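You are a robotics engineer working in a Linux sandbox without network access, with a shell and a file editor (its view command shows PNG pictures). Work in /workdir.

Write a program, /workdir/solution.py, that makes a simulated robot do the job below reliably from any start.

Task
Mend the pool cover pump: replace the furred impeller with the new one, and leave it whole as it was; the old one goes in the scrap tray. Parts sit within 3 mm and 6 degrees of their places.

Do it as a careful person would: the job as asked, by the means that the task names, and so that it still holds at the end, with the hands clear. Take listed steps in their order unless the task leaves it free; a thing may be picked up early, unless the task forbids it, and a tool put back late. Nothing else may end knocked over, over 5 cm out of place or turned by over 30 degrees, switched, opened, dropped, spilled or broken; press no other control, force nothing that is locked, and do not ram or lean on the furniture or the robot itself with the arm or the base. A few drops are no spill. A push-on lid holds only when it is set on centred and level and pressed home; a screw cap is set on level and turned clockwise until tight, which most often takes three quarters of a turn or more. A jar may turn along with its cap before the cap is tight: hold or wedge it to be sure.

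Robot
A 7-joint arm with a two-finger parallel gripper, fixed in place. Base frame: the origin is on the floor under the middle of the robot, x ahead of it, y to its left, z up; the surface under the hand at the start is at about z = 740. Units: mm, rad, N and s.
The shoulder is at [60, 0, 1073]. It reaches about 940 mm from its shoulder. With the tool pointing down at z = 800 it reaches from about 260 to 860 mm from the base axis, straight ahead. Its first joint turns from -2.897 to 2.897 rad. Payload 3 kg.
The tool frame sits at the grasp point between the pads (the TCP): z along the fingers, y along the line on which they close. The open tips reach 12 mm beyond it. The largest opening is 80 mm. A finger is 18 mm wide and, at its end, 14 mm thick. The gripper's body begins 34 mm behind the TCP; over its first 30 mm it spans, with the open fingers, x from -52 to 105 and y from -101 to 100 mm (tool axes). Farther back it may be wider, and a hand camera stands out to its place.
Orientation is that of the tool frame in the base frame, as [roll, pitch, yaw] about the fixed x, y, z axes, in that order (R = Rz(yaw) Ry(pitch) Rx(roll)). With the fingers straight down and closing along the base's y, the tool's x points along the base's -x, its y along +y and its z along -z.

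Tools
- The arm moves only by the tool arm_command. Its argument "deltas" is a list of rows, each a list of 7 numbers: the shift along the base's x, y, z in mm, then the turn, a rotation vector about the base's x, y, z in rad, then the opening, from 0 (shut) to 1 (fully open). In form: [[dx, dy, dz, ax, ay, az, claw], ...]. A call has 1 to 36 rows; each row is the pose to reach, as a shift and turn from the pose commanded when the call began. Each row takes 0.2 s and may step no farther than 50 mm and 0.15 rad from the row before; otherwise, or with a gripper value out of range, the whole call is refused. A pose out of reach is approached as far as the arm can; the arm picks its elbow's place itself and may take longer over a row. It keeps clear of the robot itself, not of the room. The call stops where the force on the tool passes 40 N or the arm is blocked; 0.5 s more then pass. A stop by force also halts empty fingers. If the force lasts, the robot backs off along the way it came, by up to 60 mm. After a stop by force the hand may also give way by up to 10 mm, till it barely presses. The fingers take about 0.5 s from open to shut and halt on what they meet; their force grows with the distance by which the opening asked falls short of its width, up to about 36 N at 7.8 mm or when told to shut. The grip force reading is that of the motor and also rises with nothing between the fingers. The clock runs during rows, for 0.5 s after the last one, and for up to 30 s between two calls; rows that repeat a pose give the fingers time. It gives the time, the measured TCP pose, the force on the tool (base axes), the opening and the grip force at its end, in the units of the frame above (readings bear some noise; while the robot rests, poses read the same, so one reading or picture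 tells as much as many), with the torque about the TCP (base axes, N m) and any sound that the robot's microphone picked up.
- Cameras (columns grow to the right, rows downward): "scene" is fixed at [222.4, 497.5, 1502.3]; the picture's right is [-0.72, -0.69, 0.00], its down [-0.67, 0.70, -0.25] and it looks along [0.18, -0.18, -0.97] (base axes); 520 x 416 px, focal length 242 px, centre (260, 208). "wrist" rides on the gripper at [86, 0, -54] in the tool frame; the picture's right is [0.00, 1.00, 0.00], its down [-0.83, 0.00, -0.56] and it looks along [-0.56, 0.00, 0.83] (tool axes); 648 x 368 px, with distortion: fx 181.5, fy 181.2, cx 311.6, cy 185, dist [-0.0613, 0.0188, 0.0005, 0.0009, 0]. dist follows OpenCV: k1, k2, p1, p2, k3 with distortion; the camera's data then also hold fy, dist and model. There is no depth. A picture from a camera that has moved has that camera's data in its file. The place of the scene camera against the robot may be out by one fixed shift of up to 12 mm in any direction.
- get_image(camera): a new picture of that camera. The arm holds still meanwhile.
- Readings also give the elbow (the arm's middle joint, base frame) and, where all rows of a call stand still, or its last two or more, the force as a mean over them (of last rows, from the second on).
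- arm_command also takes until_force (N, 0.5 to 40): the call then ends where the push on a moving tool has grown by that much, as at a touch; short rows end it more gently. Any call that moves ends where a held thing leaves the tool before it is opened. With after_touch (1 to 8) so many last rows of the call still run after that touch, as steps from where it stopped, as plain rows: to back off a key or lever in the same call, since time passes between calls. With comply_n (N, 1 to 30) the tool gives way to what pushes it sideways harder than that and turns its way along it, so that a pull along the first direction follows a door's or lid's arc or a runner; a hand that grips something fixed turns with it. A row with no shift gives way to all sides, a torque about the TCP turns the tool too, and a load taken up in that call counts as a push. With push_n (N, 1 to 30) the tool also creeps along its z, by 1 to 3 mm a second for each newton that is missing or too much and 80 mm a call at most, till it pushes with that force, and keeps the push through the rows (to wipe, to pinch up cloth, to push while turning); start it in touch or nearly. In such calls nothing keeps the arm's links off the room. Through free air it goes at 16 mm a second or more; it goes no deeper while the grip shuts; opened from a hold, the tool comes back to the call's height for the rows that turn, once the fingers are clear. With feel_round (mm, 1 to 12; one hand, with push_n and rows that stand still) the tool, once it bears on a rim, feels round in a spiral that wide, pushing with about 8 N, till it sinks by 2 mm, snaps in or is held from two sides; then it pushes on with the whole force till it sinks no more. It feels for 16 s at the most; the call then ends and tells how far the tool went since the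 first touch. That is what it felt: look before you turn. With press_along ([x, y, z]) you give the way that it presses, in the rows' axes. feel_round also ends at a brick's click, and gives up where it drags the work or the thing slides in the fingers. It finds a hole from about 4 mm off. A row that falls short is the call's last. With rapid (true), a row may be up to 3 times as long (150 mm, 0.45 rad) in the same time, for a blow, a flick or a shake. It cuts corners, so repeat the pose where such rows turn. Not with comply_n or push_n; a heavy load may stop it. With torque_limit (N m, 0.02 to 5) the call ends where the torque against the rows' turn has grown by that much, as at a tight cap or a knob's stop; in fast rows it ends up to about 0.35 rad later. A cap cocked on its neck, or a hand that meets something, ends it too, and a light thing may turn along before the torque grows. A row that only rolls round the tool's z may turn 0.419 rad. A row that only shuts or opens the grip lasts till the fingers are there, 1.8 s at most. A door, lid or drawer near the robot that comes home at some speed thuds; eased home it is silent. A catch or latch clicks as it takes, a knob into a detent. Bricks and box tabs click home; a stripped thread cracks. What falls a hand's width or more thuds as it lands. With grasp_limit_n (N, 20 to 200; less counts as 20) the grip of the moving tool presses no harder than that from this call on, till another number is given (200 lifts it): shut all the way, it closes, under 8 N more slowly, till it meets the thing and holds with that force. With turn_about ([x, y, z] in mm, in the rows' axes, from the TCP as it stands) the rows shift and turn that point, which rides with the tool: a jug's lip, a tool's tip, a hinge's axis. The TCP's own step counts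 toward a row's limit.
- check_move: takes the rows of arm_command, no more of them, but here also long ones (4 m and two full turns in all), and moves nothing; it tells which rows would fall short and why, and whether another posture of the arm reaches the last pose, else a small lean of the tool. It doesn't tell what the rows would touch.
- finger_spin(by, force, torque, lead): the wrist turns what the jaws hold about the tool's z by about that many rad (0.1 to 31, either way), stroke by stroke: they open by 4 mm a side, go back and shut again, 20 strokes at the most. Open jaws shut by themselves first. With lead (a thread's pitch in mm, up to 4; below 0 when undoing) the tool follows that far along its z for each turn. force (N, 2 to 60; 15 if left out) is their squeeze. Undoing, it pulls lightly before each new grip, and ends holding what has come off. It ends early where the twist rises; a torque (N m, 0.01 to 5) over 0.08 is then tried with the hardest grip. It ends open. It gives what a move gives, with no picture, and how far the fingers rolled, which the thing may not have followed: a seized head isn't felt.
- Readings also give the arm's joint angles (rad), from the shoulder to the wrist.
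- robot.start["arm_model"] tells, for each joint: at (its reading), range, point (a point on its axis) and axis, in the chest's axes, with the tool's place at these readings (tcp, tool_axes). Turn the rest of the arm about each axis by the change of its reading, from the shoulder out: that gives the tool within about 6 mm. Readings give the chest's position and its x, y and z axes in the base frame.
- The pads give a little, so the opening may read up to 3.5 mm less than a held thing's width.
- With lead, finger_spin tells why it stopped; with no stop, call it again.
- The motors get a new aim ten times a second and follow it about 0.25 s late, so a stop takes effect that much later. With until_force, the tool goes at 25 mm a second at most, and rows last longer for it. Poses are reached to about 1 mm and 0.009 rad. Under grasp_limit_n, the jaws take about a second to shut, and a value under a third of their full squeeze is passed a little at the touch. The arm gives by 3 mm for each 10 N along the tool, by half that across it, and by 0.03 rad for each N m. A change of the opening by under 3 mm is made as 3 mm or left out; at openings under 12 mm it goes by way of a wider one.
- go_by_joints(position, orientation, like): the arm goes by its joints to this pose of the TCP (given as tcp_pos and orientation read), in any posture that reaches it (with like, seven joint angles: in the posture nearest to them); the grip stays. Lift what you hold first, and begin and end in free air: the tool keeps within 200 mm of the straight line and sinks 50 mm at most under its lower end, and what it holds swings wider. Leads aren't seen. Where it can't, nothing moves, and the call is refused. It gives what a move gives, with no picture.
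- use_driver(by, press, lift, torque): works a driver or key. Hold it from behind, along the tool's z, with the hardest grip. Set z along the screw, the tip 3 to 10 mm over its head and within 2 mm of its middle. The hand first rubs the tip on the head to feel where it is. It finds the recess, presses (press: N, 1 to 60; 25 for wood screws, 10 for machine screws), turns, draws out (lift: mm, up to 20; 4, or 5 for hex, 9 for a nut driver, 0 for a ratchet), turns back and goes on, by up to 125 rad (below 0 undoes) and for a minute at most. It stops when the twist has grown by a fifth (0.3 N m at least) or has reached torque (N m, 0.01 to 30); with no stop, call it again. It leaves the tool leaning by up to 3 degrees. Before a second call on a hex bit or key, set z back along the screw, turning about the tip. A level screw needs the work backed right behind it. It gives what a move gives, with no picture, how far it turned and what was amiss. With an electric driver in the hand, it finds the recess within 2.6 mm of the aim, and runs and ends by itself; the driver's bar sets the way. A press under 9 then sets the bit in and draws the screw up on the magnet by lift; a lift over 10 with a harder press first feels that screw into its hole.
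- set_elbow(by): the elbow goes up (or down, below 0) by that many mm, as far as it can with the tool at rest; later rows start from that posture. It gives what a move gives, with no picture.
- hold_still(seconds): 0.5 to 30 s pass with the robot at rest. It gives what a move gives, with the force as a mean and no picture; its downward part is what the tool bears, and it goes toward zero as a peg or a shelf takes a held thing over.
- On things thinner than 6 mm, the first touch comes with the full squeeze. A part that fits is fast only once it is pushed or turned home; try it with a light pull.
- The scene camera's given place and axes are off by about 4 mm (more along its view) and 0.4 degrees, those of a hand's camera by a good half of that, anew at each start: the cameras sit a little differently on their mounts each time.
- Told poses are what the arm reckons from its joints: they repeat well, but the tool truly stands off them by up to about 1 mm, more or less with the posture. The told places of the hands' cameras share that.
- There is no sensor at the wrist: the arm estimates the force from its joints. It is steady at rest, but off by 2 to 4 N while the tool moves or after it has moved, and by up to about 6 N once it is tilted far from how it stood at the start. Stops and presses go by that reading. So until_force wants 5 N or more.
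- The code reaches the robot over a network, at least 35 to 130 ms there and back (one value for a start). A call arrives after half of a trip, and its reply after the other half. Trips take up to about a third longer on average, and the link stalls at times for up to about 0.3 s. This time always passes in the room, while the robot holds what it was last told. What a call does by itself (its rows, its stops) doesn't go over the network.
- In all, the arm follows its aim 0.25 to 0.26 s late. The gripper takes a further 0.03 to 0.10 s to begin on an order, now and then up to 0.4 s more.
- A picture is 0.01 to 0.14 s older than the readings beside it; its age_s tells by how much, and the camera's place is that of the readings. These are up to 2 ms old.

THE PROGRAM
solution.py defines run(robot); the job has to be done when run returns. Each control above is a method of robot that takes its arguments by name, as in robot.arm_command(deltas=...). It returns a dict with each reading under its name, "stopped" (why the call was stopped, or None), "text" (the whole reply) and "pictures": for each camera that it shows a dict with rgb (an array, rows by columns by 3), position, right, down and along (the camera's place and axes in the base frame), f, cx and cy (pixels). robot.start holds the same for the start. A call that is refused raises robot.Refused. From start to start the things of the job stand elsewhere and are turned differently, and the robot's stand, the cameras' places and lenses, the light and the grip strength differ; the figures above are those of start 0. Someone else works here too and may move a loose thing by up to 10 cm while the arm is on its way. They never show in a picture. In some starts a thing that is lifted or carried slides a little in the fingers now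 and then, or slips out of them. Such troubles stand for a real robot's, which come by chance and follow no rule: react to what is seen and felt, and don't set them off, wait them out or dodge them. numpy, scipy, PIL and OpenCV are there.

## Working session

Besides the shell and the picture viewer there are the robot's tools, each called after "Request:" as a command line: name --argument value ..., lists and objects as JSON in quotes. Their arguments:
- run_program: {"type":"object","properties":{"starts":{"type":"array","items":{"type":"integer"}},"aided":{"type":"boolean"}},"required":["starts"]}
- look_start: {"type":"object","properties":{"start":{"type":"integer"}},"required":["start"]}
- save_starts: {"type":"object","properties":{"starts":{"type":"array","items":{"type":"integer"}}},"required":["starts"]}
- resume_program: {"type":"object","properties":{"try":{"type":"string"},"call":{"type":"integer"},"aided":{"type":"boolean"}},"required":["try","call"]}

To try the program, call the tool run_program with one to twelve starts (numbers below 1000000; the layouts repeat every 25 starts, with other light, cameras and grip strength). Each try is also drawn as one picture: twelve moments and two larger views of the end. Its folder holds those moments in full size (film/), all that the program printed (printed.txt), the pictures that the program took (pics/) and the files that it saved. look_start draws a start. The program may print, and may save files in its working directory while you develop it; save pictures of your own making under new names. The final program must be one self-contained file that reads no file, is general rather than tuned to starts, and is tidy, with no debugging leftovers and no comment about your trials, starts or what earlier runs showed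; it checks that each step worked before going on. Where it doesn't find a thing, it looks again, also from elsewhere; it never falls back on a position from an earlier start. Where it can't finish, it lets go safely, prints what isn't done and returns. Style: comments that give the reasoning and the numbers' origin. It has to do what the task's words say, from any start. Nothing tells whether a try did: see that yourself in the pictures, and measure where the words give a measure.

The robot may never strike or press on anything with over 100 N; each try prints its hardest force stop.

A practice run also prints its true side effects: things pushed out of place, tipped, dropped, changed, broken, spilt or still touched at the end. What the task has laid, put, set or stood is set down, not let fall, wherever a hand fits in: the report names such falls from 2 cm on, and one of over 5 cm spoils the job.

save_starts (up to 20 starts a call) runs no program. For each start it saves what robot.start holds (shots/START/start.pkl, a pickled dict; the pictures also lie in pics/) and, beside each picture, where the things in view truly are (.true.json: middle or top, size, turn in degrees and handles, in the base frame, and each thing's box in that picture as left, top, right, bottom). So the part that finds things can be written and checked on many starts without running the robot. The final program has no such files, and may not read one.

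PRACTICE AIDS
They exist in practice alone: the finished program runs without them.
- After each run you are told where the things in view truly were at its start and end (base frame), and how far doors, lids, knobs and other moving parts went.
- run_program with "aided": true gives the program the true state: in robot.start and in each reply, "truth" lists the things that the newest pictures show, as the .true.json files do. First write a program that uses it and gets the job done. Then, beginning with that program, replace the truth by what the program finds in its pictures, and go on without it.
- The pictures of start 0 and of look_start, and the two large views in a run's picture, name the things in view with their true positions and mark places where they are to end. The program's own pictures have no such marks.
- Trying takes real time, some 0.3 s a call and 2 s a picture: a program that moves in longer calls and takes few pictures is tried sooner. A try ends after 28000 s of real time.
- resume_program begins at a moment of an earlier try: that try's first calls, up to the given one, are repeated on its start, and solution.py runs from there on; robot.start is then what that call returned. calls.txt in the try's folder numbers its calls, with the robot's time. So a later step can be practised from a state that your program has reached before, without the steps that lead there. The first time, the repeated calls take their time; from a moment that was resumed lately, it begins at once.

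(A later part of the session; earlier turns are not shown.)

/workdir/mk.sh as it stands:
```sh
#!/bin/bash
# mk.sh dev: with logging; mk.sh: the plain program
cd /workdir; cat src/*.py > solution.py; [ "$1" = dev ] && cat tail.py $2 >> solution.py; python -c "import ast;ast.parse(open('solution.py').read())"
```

View /tmp/s1.png

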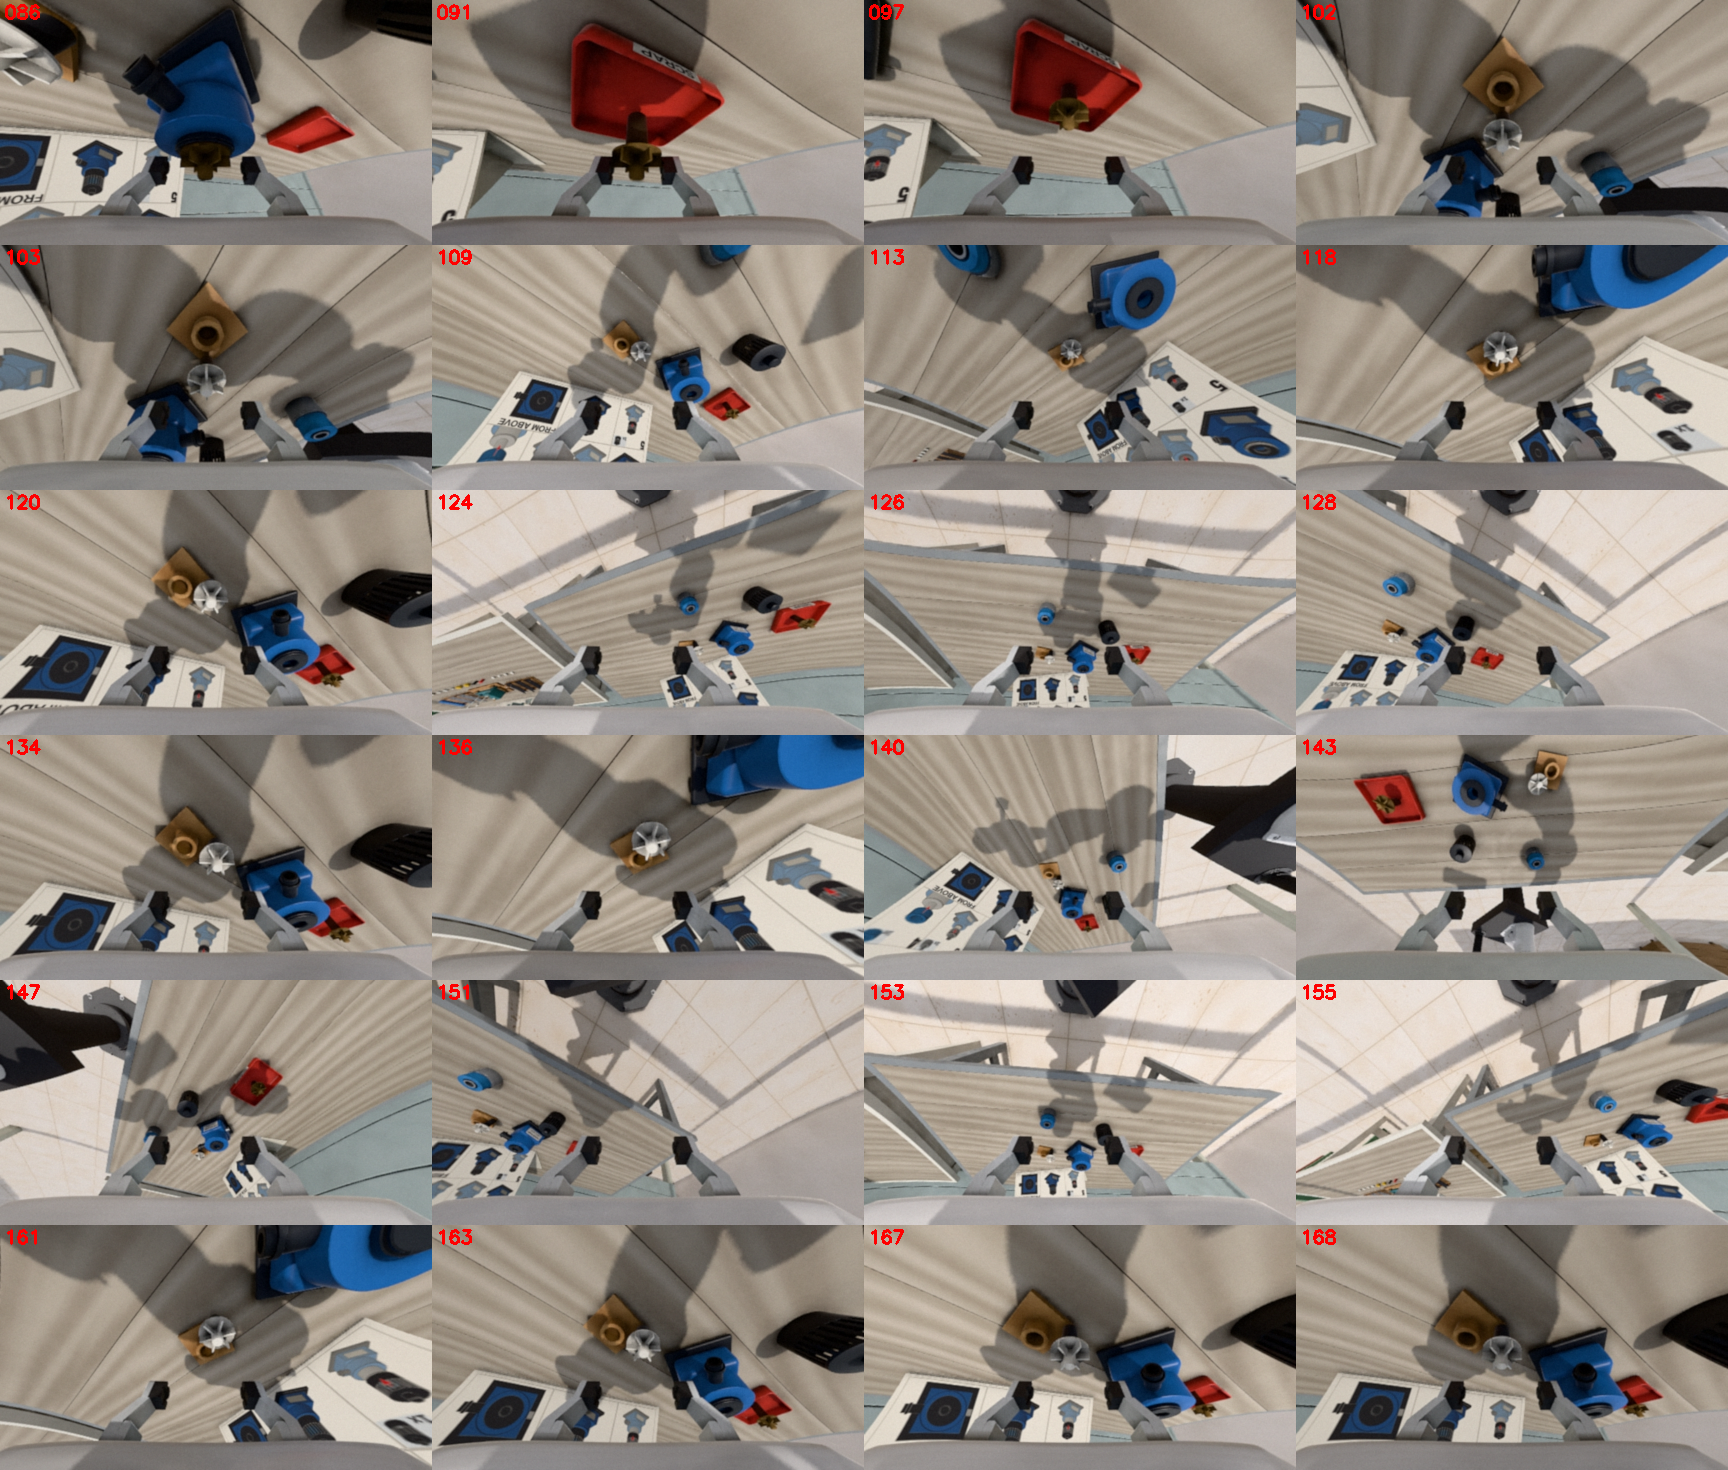

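```bash
cd /workdir && cat src/a_model.py src/b_view.py
```

```text
"""Mend the pool cover pump: swap the furred impeller for the new one and close the pump again.

The cage and the chamber (which keeps its foam) are pulled off and parked, the old impeller is set in the scrap
tray, the new one is lowered into the well, and chamber and cage are pressed home again. A part that slips or is
moved is sought, stood up if need be, and taken anew. Every thing is modelled by a few drums and blocks. The same
models serve to find it in the hand camera's pictures and to keep the hand clear of it.

Units: mm, rad, N; places are in the base frame.
"""
import contextlib
import itertools
import math
from collections import namedtuple
from functools import cached_property, lru_cache, partial

import cv2
import numpy as np
from scipy.spatial.transform import Rotation

X, Y, Z = np.eye(3)
rad = math.radians
norm = np.linalg.norm


def turn(axis, angle=1.0):
    return Rotation.from_rotvec(np.asarray(axis, float) * angle).as_matrix()


def unit(v):
    return v / np.maximum(norm(v, axis=-1, keepdims=True), 1e-9)


def flat(v):
    return np.array([v[0], v[1], 0.0])


def bearing(v):
    return math.atan2(v[1], v[0])


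def heading(angle):
    return np.array([math.cos(angle), math.sin(angle), 0.0])


def wrap(angle, period=2 * math.pi):
    return (angle + period / 2) % period - period / 2


# ------------------------------------------------------------------ shapes
TABLE_Z = 740.0  # as the robot's data give it
# Materials. TABLE also stands for any other background; MASK hides what is behind it and is itself not read.
TABLE, BLACK, BLUE, CYAN, RED, ORANGE, BROWN, RUST, WHITE, GREY, MASK = range(11)

Solid = namedtuple('Solid', 'colour round half centre axes')


def drum(colour, width, z0, z1, axes=np.eye(3), at=np.zeros(3)):
    return Solid(colour, True, np.array([width, width, z1 - z0]) / 2, at + axes @ Z * (z0 + z1) / 2, axes)


def block(colour, length, width, z0, z1, axes=np.eye(3), at=np.zeros(3)):
    return Solid(colour, False, np.array([length, width, z1 - z0]) / 2, at + axes @ Z * (z0 + z1) / 2, axes)


def outline(solid, eye, spacing):
    """Points and tangents on a solid's edges and on its contour as seen from eye, all in its own axes."""
    def line(a, b):
        count = max(2, int(norm(b - a) / spacing))
        share = (np.arange(count)[:, None] + 0.5) / count
        return a + share * (b - a), np.tile(unit(b - a), (count, 1))

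    half, pieces = solid.half, []
    if solid.round:
        angle = np.linspace(0, 2 * math.pi, max(12, int(2 * math.pi * half[0] / spacing)), endpoint=False)
        ring = np.stack([np.cos(angle), np.sin(angle), 0 * angle], axis=1)
        pieces += [(ring * half[0] + s * half[2] * Z, np.cross(Z, ring)) for s in (-1, 1)]
        away = math.hypot(eye[0], eye[1])
        for s in (-1, 1) if away > half[0] else ():
            side = heading(bearing(eye) + s * math.acos(half[0] / away)) * half[0]
            pieces.append(line(side - half[2] * Z, side + half[2] * Z))
    else:
        for k in range(3):
            for s, t in ((-1, -1), (-1, 1), (1, -1), (1, 1)):
                pieces.append(line(half * np.roll([-1, s, t], k), half * np.roll([1, s, t], k)))
    return np.vstack([p for p, _ in pieces]), np.vstack([t for _, t in pieces])


class Shape:
    def __init__(self, *solids):
        self.solids = solids
        self.edges = np.vstack([s.centre + outline(s, 1e4 * X, 3)[0] @ s.axes.T for s in solids])
        self.centre = (self.edges.min(axis=0) + self.edges.max(axis=0)) / 2
        self.radius = norm(self.edges - self.centre, axis=1).max() + 2


def impeller(wheel, magnet):
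    vanes = [block(wheel, 41.6, 1.6, 41, 52, turn(Z, rad(a))) for a in (0, 60, 120)]
    return Shape(drum(magnet, 19, 0.5, 38), drum(wheel, 42, 40, 41.5), drum(wheel, 11.5, 38, 60.5), *vanes)


# Sizes are those of the outlines in close pictures, so rounded edges make a few of them a little small.
# Each shape stands on its origin, with z up.
SLOPE = turn(Y, rad(25))  # the leaflet leans back by this much
FACING = SLOPE @ turn(Y, rad(-90))
SHAPES = {
    # Base plate, motor box, round housing, collar, outlet.
    'pump': Shape(block(BLACK, 115, 115, 6.5, 7.5), block(BLUE, 87, 87, 12, 49), drum(BLUE, 85.6, 49, 87),
                  drum(BLACK, 50, 87, 93.5), drum(BLACK, 17, 42, 76, turn(Y, rad(90)), 68 * Z)),
    'cage': Shape(drum(BLACK, 65, 0, 66), drum(BLACK, 21.5, 66, 84)),
    'chamber': Shape(drum(GREY, 58, 0.5, 31), drum(CYAN, 49.7, 32, 57.5), drum(GREY, 24, 57.5, 59.5)),
    # The foam sits loose round the chamber's spout, so a fall can part the two.
    'bare chamber': Shape(drum(GREY, 58, 0.5, 31), drum(GREY, 24, 31, 59.5), drum(BLACK, 17, 59.5, 59.7)),
    'foam': Shape(drum(CYAN, 49.7, 0, 25.5)),
    'old impeller': impeller(BROWN, RUST),
    'new impeller': impeller(WHITE, BLACK),
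    'tray': Shape(block(RED, 126, 106, 2, 4), *(block(RED, 2, 104, 2, 25, at=s * 63.5 * X) for s in (-1, 1)),
                  *(block(RED, 124, 2, 2, 25, at=s * 53.5 * Y) for s in (-1, 1))),
    'holder': Shape(block(ORANGE, 70, 70, 0, 9.5), drum(ORANGE, 34, 9.5, 32)),
    # The leaflet is found by its print of the pump from above. Its other prints would pass for parts, hence the mask.
    'print': Shape(drum(BLACK, 57, 0.2, 0.3, FACING, 64 * SLOPE[:, 2]),
                   block(BLUE, 82, 82, 0.1, 0.2, FACING, 64 * SLOPE[:, 2]),
                   block(BLACK, 103, 103, 0, 0.1, FACING, 64 * SLOPE[:, 2])),
    'leaflet': Shape(block(MASK, 8, 440, 0, 310, SLOPE, 119 * Y)),
}
FIXTURES = ('pump', 'tray', 'holder', 'print')
UPPER_ARM, FOREARM, WRIST_OFFSET, TOOL_LENGTH = 327, 393, 88, 207  # as in the robot's arm model


def fingers(gap):
    """In the tool frame: each has a pad, and a shank that slants outward behind it."""
    for side in (-1, 1):
        yield block(MASK, 18, 14, -8, 12, at=side * (gap / 2 + 7) * Y)
        yield block(MASK, 20, 16, -48, 0, turn(X, side * rad(28)), side * (gap / 2 + 8.5) * Y + 2 * Z)


@lru_cache(maxsize=None)
def hand_in_sight(gap):
    return Shape(block(MASK, 70, 204, -70, -34, at=-17 * X), *fingers(gap - 1))


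@lru_cache(maxsize=None)
def hand_bulk(gap, inward):
    """Body and camera as the robot's data give them, with some room to spare, and the arm's last two joints.

    The sixth joint stands out toward the shoulder: that is inward degrees round from the tool's x.
    """
    return Shape(block(MASK, 94, 212, -100, -34, at=-9 * X), block(MASK, 72, 100, -100, -39, at=73 * X),
                 drum(MASK, 140, -260, -100), *fingers(gap),
                 drum(MASK, 128, -100, 100, turn(Z, rad(inward)) @ turn(X, rad(90)),
                      WRIST_OFFSET * heading(rad(inward)) - TOOL_LENGTH * Z))


class Thing:
    """A shape with its origin at p and its axes R."""

    def __init__(self, name, p, R=np.eye(3), shape=None):
        self.name, self.p, self.R, self.shape = name, np.array(p, float), R, shape or SHAPES[name]

    def copy(self):
        return Thing(self.name, self.p, self.R, self.shape)

    def at(self, height):
        return self.p + height * self.R[:, 2]

    @property
    def middle(self):
        return self.p + self.R @ self.shape.centre

    @property
    def tilt(self):
        return math.acos(np.clip(self.R[2, 2], -1, 1))

    @property
    def yaw(self):
        return math.atan2(self.R[1, 0] - self.R[0, 1], self.R[0, 0] + self.R[1, 1])

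    @property
    def edges(self):
        return self.p + self.shape.edges @ self.R.T

    @property
    def lowest(self):
        return self.p[2] + (self.shape.edges @ self.R[2]).min()

    def solids(self):
        """Each solid with its middle and axes in the base frame."""
        return [(s, self.p + self.R @ s.centre, self.R @ s.axes) for s in self.shape.solids]

    def distance(self, points):
        """How far each point is from the thing; 0 inside."""
        least = np.inf
        for solid, centre, axes in self.solids():
            local = np.abs((points - centre) @ axes)
            if solid.round:
                local[:, 0], local[:, 1] = np.hypot(local[:, 0], local[:, 1]), 0
            least = np.minimum(least, norm(np.maximum(local - solid.half, 0), axis=1))
        return least

    def clears(self, other, margin):
        if norm(self.middle - other.middle) > self.shape.radius + other.shape.radius + margin:
            return True
        return other.distance(self.edges).min() >= margin and self.distance(other.edges).min() >= margin


def entry_depth(solid, origin, rays):
    """How far each ray (in the solid's axes) runs till it enters the solid; inf if it misses."""
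    rays = np.where(np.abs(rays) < 1e-9, 1e-9, rays)
    a, b = (-solid.half - origin) / rays, (solid.half - origin) / rays
    near, far = np.minimum(a, b), np.maximum(a, b)
    if solid.round:
        square = rays[:, 0] ** 2 + rays[:, 1] ** 2
        closest = -(rays[:, :2] @ origin[:2]) / square
        chord = closest ** 2 - (origin[:2] @ origin[:2] - solid.half[0] ** 2) / square
        root = np.sqrt(np.maximum(chord, 0))
        near = np.maximum(closest - root, near[:, 2])
        far = np.where(chord > 0, np.minimum(closest + root, far[:, 2]), -1)
    else:
        near, far = near.max(axis=1), far.min(axis=1)
    return np.where((near < far) & (near > 0), near, np.inf)


def cast(things, origin, rays):
    """What each unit ray meets first: its depth, its colour and the id of that solid."""
    depth, colour, owner = np.full(len(rays), np.inf), np.full(len(rays), TABLE), np.zeros(len(rays), np.int64)
    for thing in things:
        to = thing.middle - origin
        some = np.flatnonzero(to @ to - np.maximum(rays @ to, 0) ** 2 < thing.shape.radius ** 2)
        for solid, centre, axes in thing.solids() if len(some) else ():
            found = entry_depth(solid, (origin - centre) @ axes, rays[some] @ axes)
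            nearer = found < depth[some]
            hit = some[nearer]
            depth[hit], colour[hit], owner[hit] = found[nearer], solid.colour, id(solid)
    return depth, colour, owner


def ground(things, places):
    """The height of the table, or of the fixture that stands there, at each of these places."""
    heights = np.full(len(places), TABLE_Z)
    for thing in things:
        if thing.name in FIXTURES:
            sky = thing.p + 1e5 * Z  # rays from this far up are as good as plumb lines
            heights = np.maximum(heights, sky[2] - cast([thing], sky, unit(np.c_[places[:, :2], heights] - sky))[0])
    return heights


# ------------------------------------------------------------------ pictures
# Mean and spread of (brightness, blueness, greenness) of each material, relative to the table's wood.
TONES = {
    TABLE: ((0.90, 0.00, 0.000), (0.17, 0.030, 0.010)),
    BLACK: ((0.14, 0.12, -0.020), (0.10, 0.200, 0.040)),
    BLUE: ((0.44, 1.04, -0.060), (0.14, 0.190, 0.030)),
    CYAN: ((0.45, 1.12, 0.045), (0.13, 0.130, 0.030)),
    RED: ((0.48, -1.03, -0.460), (0.18, 0.190, 0.080)),
    ORANGE: ((0.64, -0.46, 0.020), (0.25, 0.130, 0.025)),
    BROWN: ((0.21, -0.56, 0.100), (0.13, 0.110, 0.040)),
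    RUST: ((0.13, -0.45, -0.130), (0.07, 0.180, 0.070)),
    WHITE: ((0.85, 0.08, -0.004), (0.32, 0.030, 0.010)),
    GREY: ((0.54, 0.18, -0.024), (0.17, 0.065, 0.015)),
}


class View:
    """One picture of the hand camera. mount is the camera's correction (shift, turn), shared by all views."""

    def __init__(self, picture, hand, mount):
        self.rgb = picture['rgb'].astype(np.float32)
        self.told_eye = np.array(picture['position'], float)
        self.told_axes = np.stack([picture[k] for k in ('right', 'down', 'along')], axis=1)
        self.f = np.array([picture['f'], picture.get('fy', picture['f'])])
        self.centre = np.array([picture['cx'], picture['cy']]) - 0.5  # cx, cy count from the first pixel's corner
        self.dist = np.array(picture.get('dist', np.zeros(5)), float)
        self.hand, self.mount = hand, mount

    @property
    def eye(self):
        return self.told_eye + self.told_axes @ self.mount[:3]

    @property
    def axes(self):
        return self.told_axes @ turn(self.mount[3:])

    def project(self, points):
        q = (points - self.eye) @ self.axes
        # Points beside or behind the camera are put far outside the picture.
        x, y = (np.clip(q[..., k] / np.maximum(q[..., 2], 1e-3), -4, 4) for k in (0, 1))
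        k1, k2, p1, p2, k3 = self.dist
        r2 = x * x + y * y
        scale = 1 + r2 * (k1 + r2 * (k2 + r2 * k3))
        bent = np.stack([x * scale + 2 * p1 * x * y + p2 * (r2 + 2 * x * x),
                         y * scale + 2 * p2 * x * y + p1 * (r2 + 2 * y * y)], axis=-1)
        return bent * self.f + self.centre

    def rays(self, pixels):
        bent = ((pixels - self.centre) / self.f).reshape(-1, 1, 2)
        straight = cv2.undistortPointsIter(bent, np.eye(3), self.dist, None, None, (cv2.TERM_CRITERIA_COUNT, 20, 0))
        return unit(np.c_[straight.reshape(-1, 2), np.ones(len(bent))]) @ self.axes.T

    def inside(self, pixels, margin=3):
        rows, columns = self.rgb.shape[:2]
        return ((pixels > margin) & (pixels < np.array([columns, rows]) - 1 - margin)).all(axis=-1)

    def sample(self, pixels):
        return cv2.remap(self.rgb, pixels.astype(np.float32), None, cv2.INTER_LINEAR, borderMode=cv2.BORDER_REPLICATE)

    def grid(self, step):
        rows, columns = self.rgb.shape[:2]
        return np.stack(np.meshgrid(np.arange(0., columns, step), np.arange(0., rows, step)), axis=-1).reshape(-1, 2)

    @cached_property
    def tones(self):
        """Brightness, blueness and greenness of each pixel, all relative to the table's colour."""
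        rays = self.rays(self.grid(8))
        below = self.rgb[::8, ::8].reshape(-1, 3)[(rays[:, 2] < -0.3) & (cast([self.hand], self.eye, rays)[1] != MASK)]
        light = below.mean(axis=1) + 1
        tint = below / light[:, None]
        # The table fills most of the picture, so its tint is the commonest one: close in on it.
        usual = np.median(tint, axis=0)
        for width in (0.1, 0.05):
            alike = np.abs(tint - usual).max(axis=1) <= max(width, np.abs(tint - usual).max(axis=1).min())
            usual = np.median(tint[alike], axis=0)
        wood = np.float32(usual * np.percentile(light[alike], 60))  # over the median, since some of it is in shadow
        red, green, blue = cv2.split(cv2.GaussianBlur(self.rgb, (0, 0), 0.6) / wood)
        level = (red + green + blue) / 3
        return np.stack([level, (blue - red) / (level + 0.2), (green - (red + blue) / 2) / (level + 0.2)], axis=-1)

    @cached_property
    def fits(self):
        """For each material and pixel, how well the colour suits it: 1 at its mean, near 0 far from it."""
        return np.stack([(1 + (((self.tones - np.float32(mean)) / np.float32(spread)) ** 2).sum(axis=-1) / 6) ** -4
                         for mean, spread in TONES.values()])

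    def rather(self, colour, other, pixels):
        """From -1 to 1: do these pixels show colour rather than other?"""
        rows, columns = self.rgb.shape[:2]
        u = np.clip(np.rint(pixels[..., 0]).astype(int), 0, columns - 1)
        v = np.clip(np.rint(pixels[..., 1]).astype(int), 0, rows - 1)
        one, two = self.fits[colour, v, u], self.fits[other, v, u]
        return (one - two) / (one + two + 0.004)
```

```bash
cd /workdir && cat src/c_fit.py src/d_search.py; cat tail.py; ls; ls runs/042_start2018
```

```text
def find_edges(view, thing, scene, span):
    """Seek the thing's colour borders in the picture, up to span pixels to either side of where they should be.

    Gives, for each point on them: its place, the direction across the border (scaled to pixels per mm), how many
    pixels that way the border was found, and how clearly (0 to 1).
    """
    eye, pieces = view.eye, []
    for solid, centre, axes in thing.solids():
        local, along = outline(solid, (eye - centre) @ axes, 2.5 * norm(centre - eye) / view.f[0])
        pieces.append((centre + local @ axes.T, along @ axes.T, np.full(len(local), id(solid))))
    points, tangents, owners = (np.concatenate(column) for column in zip(*pieces))
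    distance, pixels = norm(points - eye, axis=1), view.project(points)

    # A border counts if its solid shows on just one side of it, with another colour on the other side.
    across = unit(np.cross(tangents, points - eye))
    nudge = across * (1.3 * distance / view.f[0])[:, None]
    (depth_a, colour_a, owner_a), (depth_b, colour_b, owner_b) = (
        cast([thing, *scene, view.hand], eye, unit(points + s * nudge - eye)) for s in (-1, 1))
    mine = owner_a == owners
    own, other = np.where(mine, colour_a, colour_b), np.where(mine, colour_b, colour_a)
    across = np.where(mine[:, None], across, -across)
    keep = ((mine != (owner_b == owners)) & (own != other) & view.inside(pixels, span + 2)
            & (np.minimum(depth_a, depth_b) > distance - 14))
    # Against the leaflet a border is as good as against the table, but not against the fingers.
    keep &= ~np.isin(np.where(mine, owner_b, owner_a), [id(solid) for solid in view.hand.shape.solids])
    other = np.where(other == MASK, TABLE, other)
    points, tangents, across, own, other, pixels = (a[keep] for a in (points, tangents, across, own, other, pixels))
    if not len(points):
        return points, across, np.zeros(0), np.zeros(0)

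    lengthwise = unit(view.project(points + 0.1 * tangents) - pixels)
    outward = (view.project(points + 0.1 * across) - pixels) / 0.1
    outward -= lengthwise * (outward * lengthwise).sum(axis=1, keepdims=True)
    offsets = np.arange(-span - 2, span + 2.1, 0.5)
    line = pixels[:, None] + unit(outward)[:, None] * offsets[:, None]
    profile = sum(view.sample(line + k * lengthwise[:, None]) for k in (-1, 0, 1)) / 3
    slope = norm(profile[:, 6:-2] - profile[:, 2:-6], axis=-1)
    suits, offsets = view.rather(own[:, None], other[:, None], line), offsets[4:-4]
    # Of the slope's peaks, take the one that is steep, near, and has the right colours 2 pixels to either side.
    score = slope * (1.25 + suits[:, :-8]) * (1.25 - suits[:, 8:]) * np.exp(-(offsets / (1.2 * span)) ** 2)
    score *= np.pad((slope[:, 1:-1] >= slope[:, :-2]) & (slope[:, 1:-1] > slope[:, 2:]), ((0, 0), (1, 1)))
    rows, best = np.arange(len(points)), np.maximum(np.argmax(score, axis=1), 1)
    before, top, after = (slope[rows, best + k] for k in (-1, 0, 1))
    found = offsets[best] + np.clip(0.25 * (before - after) / np.minimum(before - 2 * top + after, -1e-6), -0.5, 0.5)
    return points, across * norm(outward, axis=1)[:, None], found, score[rows, best] / (score[rows, best] + 50)


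def fit(thing, scene, views, spread, spans=(6, 4, 3, 2), calibrate=False):
    """Move the thing till its outline lies on the pictures' edges; gives the share of the outline that was found.

    spread tells how far its pose may be off: mm along, then degrees about x, y and z. With calibrate, the camera's
    mount (off by some 2.5 mm and 0.25 degrees, says the robot's data) is fitted along with it.
    """
    size, mount = 12 if calibrate else 6, views[0].mount
    stiffness = np.r_[spread[:3], np.radians(spread[3:]), [2.5] * 3, [rad(0.25)] * 3][:size] ** -2.0
    total, support = np.r_[np.zeros(6), mount], 0.0
    for span in spans:
        pivot, pieces = thing.middle, []
        for view in views:
            points, across, found, clear = find_edges(view, thing, scene, span)
            pieces.append((np.hstack([across, np.cross(points - pivot, across), -across @ view.axes,
                                      -np.cross(points - view.eye, across) @ view.axes])[:, :size], found, clear))
        rows, found, clear = (np.concatenate(column) for column in zip(*pieces))
        if len(found) < 12:
            return 0.0
        step = np.zeros(size)
        for tolerance in np.geomspace(span / 2, max(0.6, span / 6), 5):  # least squares that weeds out strays
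            weight = clear / (1 + ((found - rows @ step) / tolerance) ** 2)
            step = np.linalg.solve(rows.T @ (rows * weight[:, None]) + np.diag(stiffness),
                                   rows.T @ (weight * found) - stiffness * total[:size])
        total[:size] += step
        mount[:] = total[6:]
        thing.p = pivot + step[:3] + turn(step[3:6]) @ (thing.p - pivot)
        thing.R = turn(step[3:6]) @ thing.R
        # The pictures are good to about 1.2 pixels, the shapes to about 0.7 mm.
        allowed = np.maximum(1.2, 0.7 * norm(rows[:, :3], axis=1))
        support = np.mean((np.abs(found - rows @ step) < allowed) & (clear > 0.3))
    return support


def align_vanes(thing, view):
    """Turn an impeller about its axis till the edges of its six vanes lie where the picture changes most."""
    level = np.sqrt(view.rgb.mean(axis=2) + 10)  # so that edges in the shade count as well
    change = cv2.GaussianBlur(np.hypot(cv2.Sobel(level, -1, 1, 0), cv2.Sobel(level, -1, 0, 1)), (0, 0), 0.7)
    vane = [(r, 52) for r in range(8, 21, 2)] + [(20.5, z) for z in range(43, 52, 2)] + [(14, 42), (17, 42)]
    local = np.array([r * heading(rad(a)) + z * Z for a in range(0, 360, 60) for r, z in vane])
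    angles, scores = np.radians(range(-30, 30, 2)), []
    for angle in angles:
        trial = Thing(thing.name, thing.p, thing.R @ turn(Z, angle))
        points = trial.p + local @ trial.R.T
        seen = cast([trial, view.hand], view.eye, unit(points - view.eye))[0] > norm(points - view.eye, axis=1) - 4
        found = cv2.remap(change, view.project(points)[None].astype(np.float32), None, cv2.INTER_LINEAR)[0]
        scores.append(found @ seen / max(seen.sum(), 1))
    thing.R = thing.R @ turn(Z, angles[np.argmax(np.roll(scores, 1) + 2 * np.array(scores) + np.roll(scores, -1))])


# ------------------------------------------------------------------ finding things
# The colours that tell each thing from afar.
CUES = {'pump': (BLUE,), 'tray': (RED,), 'holder': (ORANGE,), 'print': (BLACK,),
        'cage': (BLACK,), 'chamber': (CYAN,), 'bare chamber': (GREY,), 'foam': (CYAN,),
        'old impeller': (BROWN,), 'new impeller': (BLACK, WHITE)}
# The tilts (degrees) at which each part's outline lets it rest on the table.
RESTS = {'cage': (0, 90, 141, 180), 'chamber': (0, 90, 180), 'bare chamber': (0, 90, 121, 180), 'foam': (0, 90),
         'old impeller': (0, 74, 150), 'new impeller': (0, 74, 150)}
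PALE = (TABLE, WHITE, GREY)


class Backdrop:
    """What a view would show of the known things alone; only a departure from that speaks for one more."""

    def __init__(self, view, scene):
        self.view = view
        size = view.rgb[::2, ::2].shape[:2]
        depth, colour, _ = cast([*scene, view.hand], view.eye, view.rays(view.grid(2)))
        self.depth, self.colour = depth.reshape(size), colour.reshape(size)

    def evidence(self, points, colour):
        """From -1 to 1 for each point: is it there, in that colour? Also whether that would show plainly."""
        pixels = self.view.project(points)
        u = np.clip(np.rint(pixels[..., 0] / 2).astype(int), 0, self.depth.shape[1] - 1)
        v = np.clip(np.rint(pixels[..., 1] / 2).astype(int), 0, self.depth.shape[0] - 1)
        behind = self.colour[v, u]
        seen = (self.view.inside(pixels) & (behind != MASK) & (behind != colour)
                & (norm(points - self.view.eye, axis=-1) < self.depth[v, u] + 4))
        plain = seen & ~(np.isin(colour, PALE) & np.isin(behind, PALE))
        return self.view.rather(colour, np.where(seen, behind, TABLE), pixels) * seen, plain


def crosswise(points, eye):
    """Two directions at right angles to the line of sight."""
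    side = unit(np.cross(points - eye, Z + 0.01 * X))
    return side, unit(np.cross(points - eye, side))


def surface(thing, eye, count):
    """Evenly spread points (from count by count rays) on what faces the eye, their colours, and the area of each."""
    size, (side, up) = thing.shape.radius, crosswise(thing.middle, eye)
    a, b = (g.reshape(-1, 1) for g in np.meshgrid(*[np.linspace(-size, size, count)] * 2))
    rays = unit(thing.middle + a * side + b * up - eye)
    depth, colour, _ = cast([thing], eye, rays)
    hit = np.isfinite(depth)
    return eye + rays[hit] * depth[hit, None], colour[hit], (2 * size / count) ** 2


def merit(thing, backdrops, shifts=np.zeros((1, 3)), count=60):
    """The area that speaks for the thing less that against it, at each shift of its place."""
    total = 0
    for backdrop in backdrops:
        points, colours, area = surface(thing, backdrop.view.eye, count)
        total += backdrop.evidence(points + shifts[:, None], colours)[0].sum(axis=1) * area
    return total


def agreement(thing, backdrops):
    """From -1 to 1: do the pictures have the thing's colours where those would show plainly?"""
    good = shown = 0.0
    for backdrop in backdrops:
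        points, colours, _ = surface(thing, backdrop.view.eye, 60)
        evidence, plain = backdrop.evidence(points, colours)
        good += evidence @ plain / max(len(points), 1)
        shown += plain.sum() / max(len(points), 1)
    return good / max(shown, 0.12)  # a mere glimpse proves little


def likely_places(colour, size, height, count, backdrops, scene, centre, radius):
    """Up to count places round centre where the views show a lone patch of that colour, size and height."""
    steps = np.arange(-radius, radius + 1, np.clip(size / 2, 5, 12))
    places = centre[:2] + np.stack(np.meshgrid(steps, steps), axis=-1).reshape(-1, 2)
    places = np.c_[places, ground(scene, places) + height]
    score = np.zeros(len(places))
    for backdrop in backdrops:
        side, up = crosswise(places, backdrop.view.eye)
        ring = np.stack([math.cos(a) * side + math.sin(a) * up for a in np.radians(range(0, 360, 60))])
        core = backdrop.evidence(places + 0.55 * size * ring, colour)[0]
        rim = backdrop.evidence(places + 2.2 * size * ring, colour)[0]
        score += (np.maximum(core + 0.5, -0.3) * (core != 0) - 1.2 * np.maximum(rim, 0)).mean(axis=0)
    found = []
    while len(found) < count and score.max() > 0.3:
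        found.append(places[np.argmax(score)])
        score[norm((places - found[-1])[:, :2], axis=1) < 25 + size] = 0
    return found


def guesses(like, tilts, backdrops, scene, centre, radius):
    """For each tilt and each likely place, the thing in the turns and shifts that suit the views best."""
    shifts = np.array([(a, b, 0) for a in range(-20, 21, 4) for b in range(-20, 21, 4)], float)
    for colour, tilt in itertools.product(CUES[like.name], tilts):
        patch = next(solid for solid in like.shape.solids if solid.colour == colour)
        model = Thing(like.name, np.zeros(3), turn(Y, rad(tilt)), like.shape)
        height = (model.R @ patch.centre)[2] - (model.lowest if tilt else 0)
        turns = range(0, 360, 15) if like.name in FIXTURES or 0 < tilt < 180 else (0,)
        count = 8 if like.name == 'print' else 3  # the leaflet has several dark prints
        for place in likely_places(colour, patch.half[1], height, count, backdrops, scene, centre, radius):
            trials = []
            for angle in turns:
                axes = turn(Z, rad(angle)) @ model.R
                thing = Thing(like.name, place - axes @ patch.centre, axes, like.shape)
                merits = merit(thing, backdrops, shifts, 26)
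                thing.p += shifts[np.argmax(merits)]
                trials.append((merits.max(), thing))
            # The second and third best get a chance too, since a pale end hardly shows on the table.
            yield from (trial for trial in sorted(trials, key=lambda trial: -trial[0])[:3] if trial[0] > 0)


def can_be(thing, scene):
    """A part is neither sunk in the table nor afloat."""
    low = thing.lowest - TABLE_Z
    return thing.name in FIXTURES or -6 < low < 9 or low > 0 and not all(thing.clears(other, 9) for other in scene)


def best_fit(trials, backdrops, scene, spread, expected=False):
    """Fit each trial pose and give the one that the views bear out best, or None if they bear out none."""
    best, best_value, views = None, 0, [backdrop.view for backdrop in backdrops]
    for thing in trials:
        support = fit(thing, scene, views, spread)
        if 'impeller' in thing.name and support > 0.35:
            align_vanes(thing, min(views, key=lambda view: norm(view.eye - thing.p)))
            support = fit(thing, scene, views, spread, (3, 2))
        value = max(merit(thing, backdrops)[0], 1) * support ** 3
        if value > best_value and support > 0.45 and can_be(thing, [*scene, views[0].hand]):
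            # Shade can hide a third of a right outline, and a chance likeness matches up to half. Where the thing is
            # expected, one kind of evidence will do: a white wheel has little colour, a black cage few clear edges.
            colours = agreement(thing, backdrops)
            if (support > 0.62 and colours > (-0.1 if expected or support > 0.82 else 0.3)
                    or expected and colours > 0.7):
                best, best_value = thing, value
    return best


def spread_of(thing):
    return (8, 8, 0.3, 0.02, 0.02, 12) if thing.name in FIXTURES else (8, 8, 5, 4, 4, 12)


def search(like, views, scene, centre, radius, hints=(), leaning=False):
    """A thing like this within about radius of centre, or near one of the hinted poses; None if none shows."""
    where = [Backdrop(view, scene) for view in views], scene, centre, radius
    trials = list(guesses(like, RESTS.get(like.name, (0,)), *where))
    if leaning and like.name in RESTS:  # a fallen part may have come to rest against something, at any tilt
        trials += sorted(guesses(like, (25, 50, 105, 125, 165), *where), key=lambda trial: -trial[0])[:10]
    thing = best_fit([*hints, *(thing for _, thing in trials)], where[0], scene, spread_of(like))
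    if thing and all(solid.round for solid in like.shape.solids) and max(thing.tilt, like.tilt) < rad(9):
        thing.R = thing.R @ turn(Z, like.yaw - thing.yaw)  # a round part doesn't show its turn, so keep the last known
    return thing


# ---- development logging
import pickle as _pk, time as _t, traceback as _tb
_log=open('log.txt','w'); _T={}; _J=[None]; _n=[0]
_NM={'pool cover pump':'pump','strainer cage':'cage','pump chamber':'chamber','filter foam':'foam','furred impeller':'old impeller','new impeller':'new impeller','scrap':'tray','impeller holder':'holder'}
np.set_printoptions(suppress=True,precision=1,linewidth=200)
def L(*a): print('%6.1f'%_J[0].arm.state['clock'],*a,file=_log,flush=True)
def _ps(p): return '%s az%.0f l%.0f'%(np.round(p.p,1),np.degrees(p.az-outward(p.p)),np.degrees(p.lean))
def _ts(t):
    s='%s p%s tilt%.0f yaw%.0f'%(t.name,t.p,np.degrees(t.tilt),np.degrees(t.yaw))
    k=t.name.replace('bare ','')
    if k in _T and _T[k][1]==_n[0]:
        r=_T[k][0]; c=np.array(r.get('centre',r.get('top'))); m=t.at({'pump':47.5,'cage':42.5,'chamber':30,'bare chamber':30,'foam':12.7,'holder':16,'tray':4}.get(t.name,30.5))+(9*t.R[:,0] if t.name=='pump' else 0)
        s+=' ERR%s true tilt %s yaw %s'%(m-c,r.get('tilt'),r['yaw'])
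    return s
class _Rob:
    def __init__(s,r): s.r=r; s.start=r.start; s.Refused=r.Refused; s.calls=0
    def __getattr__(s,k):
        def f(**kw):
            s.calls+=1; r=getattr(s.r,k)(**kw)
            if k=='get_image':
                _n[0]+=1
                for t in r.get('truth',[]):
                    if t['name'] in _NM: _T[_NM[t['name']]]=(t,_n[0])
            elif k=='check_move':
                if 'short' in r['text']: L('   check_move',r['text'].split('(',1)[1][:45])
            else:
                h=[x for x in r['text'].split('\n') if 'heard' in x]
                if r['stopped'] or h: L('   #%d'%s.calls,(r['stopped'] or '').replace('the force on the tool changed by as much as was asked','TOUCH').split(';')[0][:90],h,'z',r['tcp_pos'][2],'F',r['ft_force'],'gap',r['finger_gap'])
            return r
        return f
def _wrap(cls,name,pre=None,post=None):
    f=getattr(cls,name)
    def g(self,*a,**k):
        if pre: pre(self,*a,**k)
        try: r=f(self,*a,**k)
        except (Mishap,Stuck) as e:
            if not hasattr(e,'seen'): e.seen=1; L('!! #%d'%self.robot.calls,name,repr(e))
            raise
        if post: post(self,r,*a,**k)
        return r
    setattr(cls,name,g)
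def _save(self,v):
    _pk.dump(dict(pic=dict(rgb=v.rgb.astype(np.uint8),position=v.told_eye,right=v.told_axes[:,0],down=v.told_axes[:,1],along=v.told_axes[:,2],f=v.f[0],fy=v.f[1],cx=v.centre[0]+.5,cy=v.centre[1]+.5,dist=v.dist),hand=(v.hand.p,v.hand.R,self.arm.gap),mount=self.mount.copy(),
        things=[(t.name,t.p,t.R) for t in self.others()],fast=[(t.name,t.p,t.R) for t in self.fast],held=self.held and self.held.name,truth={k:t for k,(t,n) in _T.items() if n==_n[0]}),open('v%03d.pkl'%_n[0],'wb'))
_wrap(Scene,'look',post=_save)
_wrap(Scene,'keep',post=lambda s,r,t,v:L(' v%d keep'%_n[0],_ts(t)))
_wrap(Scene,'confirm',post=lambda s,r,n,v:r or L(' v%d NOT CONFIRMED'%_n[0],n,_ts(s.things[n])))
_wrap(Scene,'find',pre=lambda s,n,*a:L('FIND',n.name))
_wrap(Scene,'check_hold',post=lambda s,r,v:L(' v%d hold'%_n[0],s.held.p,_ts(s.carried(v.hand)),'gap',s.arm.gap))
_wrap(Scene,'take_stock',post=lambda s,r:L('mount',s.mount[:3],np.degrees(s.mount[3:]),_ts(s.things['pump']),'MISSING' if len(s.things)<5 else '',list(s.things)))
_wrap(Planner,'plan',post=lambda s,r,p,*a:L(' plan',p.name,_ps(r.grasp),'w',r.width,r.opening,'->',r.target.where,r.target.tilt and round(np.degrees(r.target.tilt)),_ps(r.release)) if r else L(' NO PLAN',_ts(p)))
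_wrap(Hands,'grasp',post=lambda s,r,n,w:L(' picked',n,s.held.p,'gap',s.arm.gap))
_wrap(Hands,'is_in',post=lambda s,r,n:L(' is_in',r,'foot',s.carried(s.arm).p-s.seated(n).p,'F',s.arm.state['ft_force']))
_wrap(Hands,'handle',pre=lambda s,n,w,**k:L('HANDLE #%d'%s.robot.calls,n,w,k or ''))
for _k in ('set_down','insert','lift','recover','travel','attempt','bring','approach'): _wrap(Job,_k)
def _mv(self,*way,_f=Arm.move,**k):
    try: _f(self,*way,**k)
    except Mishap as e:
        if 'get there' in str(e): L('   move to',_ps(way[-1]),'ended',_ps(self.pose),self.state['joint angles'],[x for x in self.state['text'].split('\n') if 'reach' in x])
        raise
Arm.move=_mv
_init=Job.__init__
def _i(self,r): _J[0]=self; _init(self,r)
Job.__init__=_i
_run=run
def run(robot):
    t=_t.process_time()
    try: _run(_Rob(robot))
    except Exception: L(_tb.format_exc()); raise
    L('END cpu %.0f'%(_t.process_time()-t),'pics',_n[0])
_wrap(Planner,'plan_shove',post=lambda s,r,p:L(' SHOVE',_ts(p),r and (_ps(r[0]),'roll %.0f'%np.degrees(r[0].roll),r[1].p-r[0].p)))
ba.py
cov.py
dv.py
e1.py
e10.py
e2.py
e3.py
e4.py
e5.py
e6.py
e7.py
e8.py
e9.py
ed.py
hist.py
inj.py
inj2.py
inj3.py
layouts.pkl
lg.sh
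lib.py
lib2.py
mk.sh
mont.py
pics
pr.sh
res.py
runs
shots
slips.py
solution.py
src
start0
summ.py
t1.py
t2.py
t3.py
t4.py
t5.py
t6.py
t7.py
t8.py
t9.py
tail.py
top.py
calls.txt
film
film.png
pics
printed.txt
solution.py
```

```bash
cd /workdir && ./mk.sh dev && cat lg.sh dv.py | head -60; cat res.py | head -40
```

```text
#!/bin/bash
# lg.sh run [pattern]: the log without the routine lines
for d in /workdir/runs/$1*; do echo "== $d"; grep -E "${2:-!!|FIND|NOT CONF|is_in|snap|thud|mount|END|check_move|left the tool|passed|Trace}" $d/log.txt | sed -e 's/the force on the tool changed by as much as was asked; the commanded pose now lies on the r[a-z]* \[\]/TOUCH/' | cut -c1-${3:-170}; done
# development helpers: load the saved pictures with their truth
import pickle,glob,re,sys,os,numpy as np
for f in sorted(glob.glob('/workdir/src/*.py')): exec(compile(open(f).read(),f,'exec'))
NAMES={'pool cover pump':'pump','strainer cage':'cage','pump chamber':'chamber','filter foam':'foam','furred impeller':'old impeller','new impeller':'new impeller','scrap':'tray','impeller holder':'holder'}
_mount={}
def told_mount(s):
    if s not in _mount:
        st=pickle.load(open(f'/workdir/shots/{s}/start.pkl','rb')); w=st['pictures']['wrist']
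        R=Rotation.from_euler('xyz',st['orientation']).as_matrix()
        _mount[s]=(R.T@(np.array(w['position'])-st['tcp_pos']),R.T@np.stack([w[k] for k in('right','down','along')],1))
    return _mount[s]
def true_things(T):
    out={}
    for n,t in T.items():
        if n not in NAMES: continue
        k=NAMES[n]; R=turn(Z,rad(t['yaw']))
        if k=='tray': p=np.array(t['top'])-4*Z
        else:
            th=Thing(k,[0,0,0]); p=np.array(t['centre'])-{'pump':47.5,'cage':42.5,'chamber':30,'holder':16}.get(k,30.5)*Z
            if k=='pump': p=p-9*R@X
            if t['tilt']<3 and k in('pump','holder'): p[2]=740
        out[k]=Thing(k,p,R); out[k].true_tilt=t.get('tilt',0); out[k].centre=np.array(t.get('centre',t.get('top')))
    return out
GAPS={}
def gap_of(n,tag,seq):
    return 80
def load(s,mount=None,run='011'):
    mount=np.zeros(6) if mount is None else mount
    c,A=told_mount(s); res=[]; held=None
    files=sorted(glob.glob(f'/workdir/runs/{run}_start{s}/d*.pkl'))
    ds=[pickle.load(open(f,'rb')) for f in files]
    for i,(f,d) in enumerate(zip(files,ds)):
        tag=f.split('_')[-1][:-4]; w=d['pictures']['wrist']
        Rt=np.stack([w[k] for k in('right','down','along')],1)@A.T; pt=np.array(w['position'])-Rt@c
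        T=true_things(d['all']); seen={NAMES[t['name']] for t in d['truth'] if t['name'] in NAMES}
        parts=[k for k in('cage','chamber','old impeller','new impeller') if k in seen]
        near=min(parts,key=lambda k:np.linalg.norm(T[k].centre-pt-[0,0,{'cage':-15,'chamber':-1}.get(k,-27)])) if parts else None
        gap=80
        if tag in('grip','held'): gap={'cage':63,'chamber':56.5}.get(near,40.2)
        if tag=='hover' and near and 'imp' in near: gap=60
        if tag=='fitted' and near and 'imp' in near: gap=56
        if 'last' in d: gap=d['last']['finger_gap']
        v=View(w,Thing('hand',pt,Rt,hand_in_sight(round(gap))),mount); v.tag=tag; v.n=i+1; v.T=T; v.seen=seen; v.near=near; v.s=s
        res.append(v)
    return res
def draw(v,things,sc=3,crop=None,hand=True):
    im=cv2.resize(v.rgb.astype(np.uint8)[:,:,::-1],None,fx=sc,fy=sc,interpolation=cv2.INTER_CUBIC)
    H,W=im.shape[:2]; x0,y0,x1,y1=[int(c*sc) for c in crop] if crop is not None else (0,0,W,H)
    x0=max(x0,0);y0=max(y0,0);x1=min(x1,W);y1=min(y1,H)
    g=np.stack(np.meshgrid(np.arange(x0,x1),np.arange(y0,y1)),-1).reshape(-1,2)
    d,c,o=cast(list(things)+([v.hand] if hand else []),v.eye,v.rays((g+.5)/sc-.5)); o=o.reshape(y1-y0,-1)
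    e=(o!=np.roll(o,1,0))|(o!=np.roll(o,1,1)); im=im[y0:y1,x0:x1].copy(); im[e]=(0,255,0)
    return im[::-1,::-1]
def around(v,p,w=110,h=130):
    u=v.project(np.array(p,float)); return (u[0]-w/2,u[1]-h/2,u[0]+w/2,u[1]+h/2)
def sheet(ims,cols,out='/tmp/m.png'):
    h=max(i.shape[0] for i in ims);w=max(i.shape[1] for i in ims)
import sys,glob,re
for d in sorted(glob.glob('/workdir/runs/%s*'%sys.argv[1]),key=lambda d:int(d.split('start')[-1])):
    L=open(d+'/log.txt').read().split('\n')
    ev=[l[:150] for l in L if re.search('!!|FIND|NOT CONF|NO PLAN|DROP|move to|SHOVE|blocked|passed|MISSING|is_in False|Trace',l)]
    print(d.split('/')[-1],L[-2][:40]); [print('   ',e) for e in ev[:int(sys.argv[2]) if len(sys.argv)>2 else 8]]
```

Request:
run_program --starts '[2018]' --aided true

```text
start 2018: the program ran to its end; ended at 313 s after 168 calls; force stops 0; side effects: none; picture: runs/043_start2018/film.png
truly, at the start (base frame, mm): pool cover pump middle [519.0, 611.0, 787.0], turned -76.0 degrees; new impeller middle [617.0, 524.0, 780.0], turned 109.0 degrees; filter foam middle [516.0, 619.0, 874.0], turned -76.0 degrees; pump chamber middle [516.0, 619.0, 858.0], turned -76.0 degrees; strainer cage middle [516.0, 619.0, 871.0], turned -76.0 degrees; scrap top [346.0, 785.0, 744.0], turned -45.0 degrees
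truly, at the end (base frame, mm): pool cover pump middle [519.0, 611.0, 787.0], turned -76.0 degrees; filter foam middle [516.0, 619.0, 874.0], turned -71.0 degrees; pump chamber middle [516.0, 619.0, 858.0], turned -70.0 degrees; strainer cage middle [516.0, 619.0, 871.0], turned -75.0 degrees; furred impeller middle [347.0, 787.0, 775.0], turned -79.0 degrees; scrap top [346.0, 785.0, 744.0], turned -45.0 degrees
The pump is mended.
```

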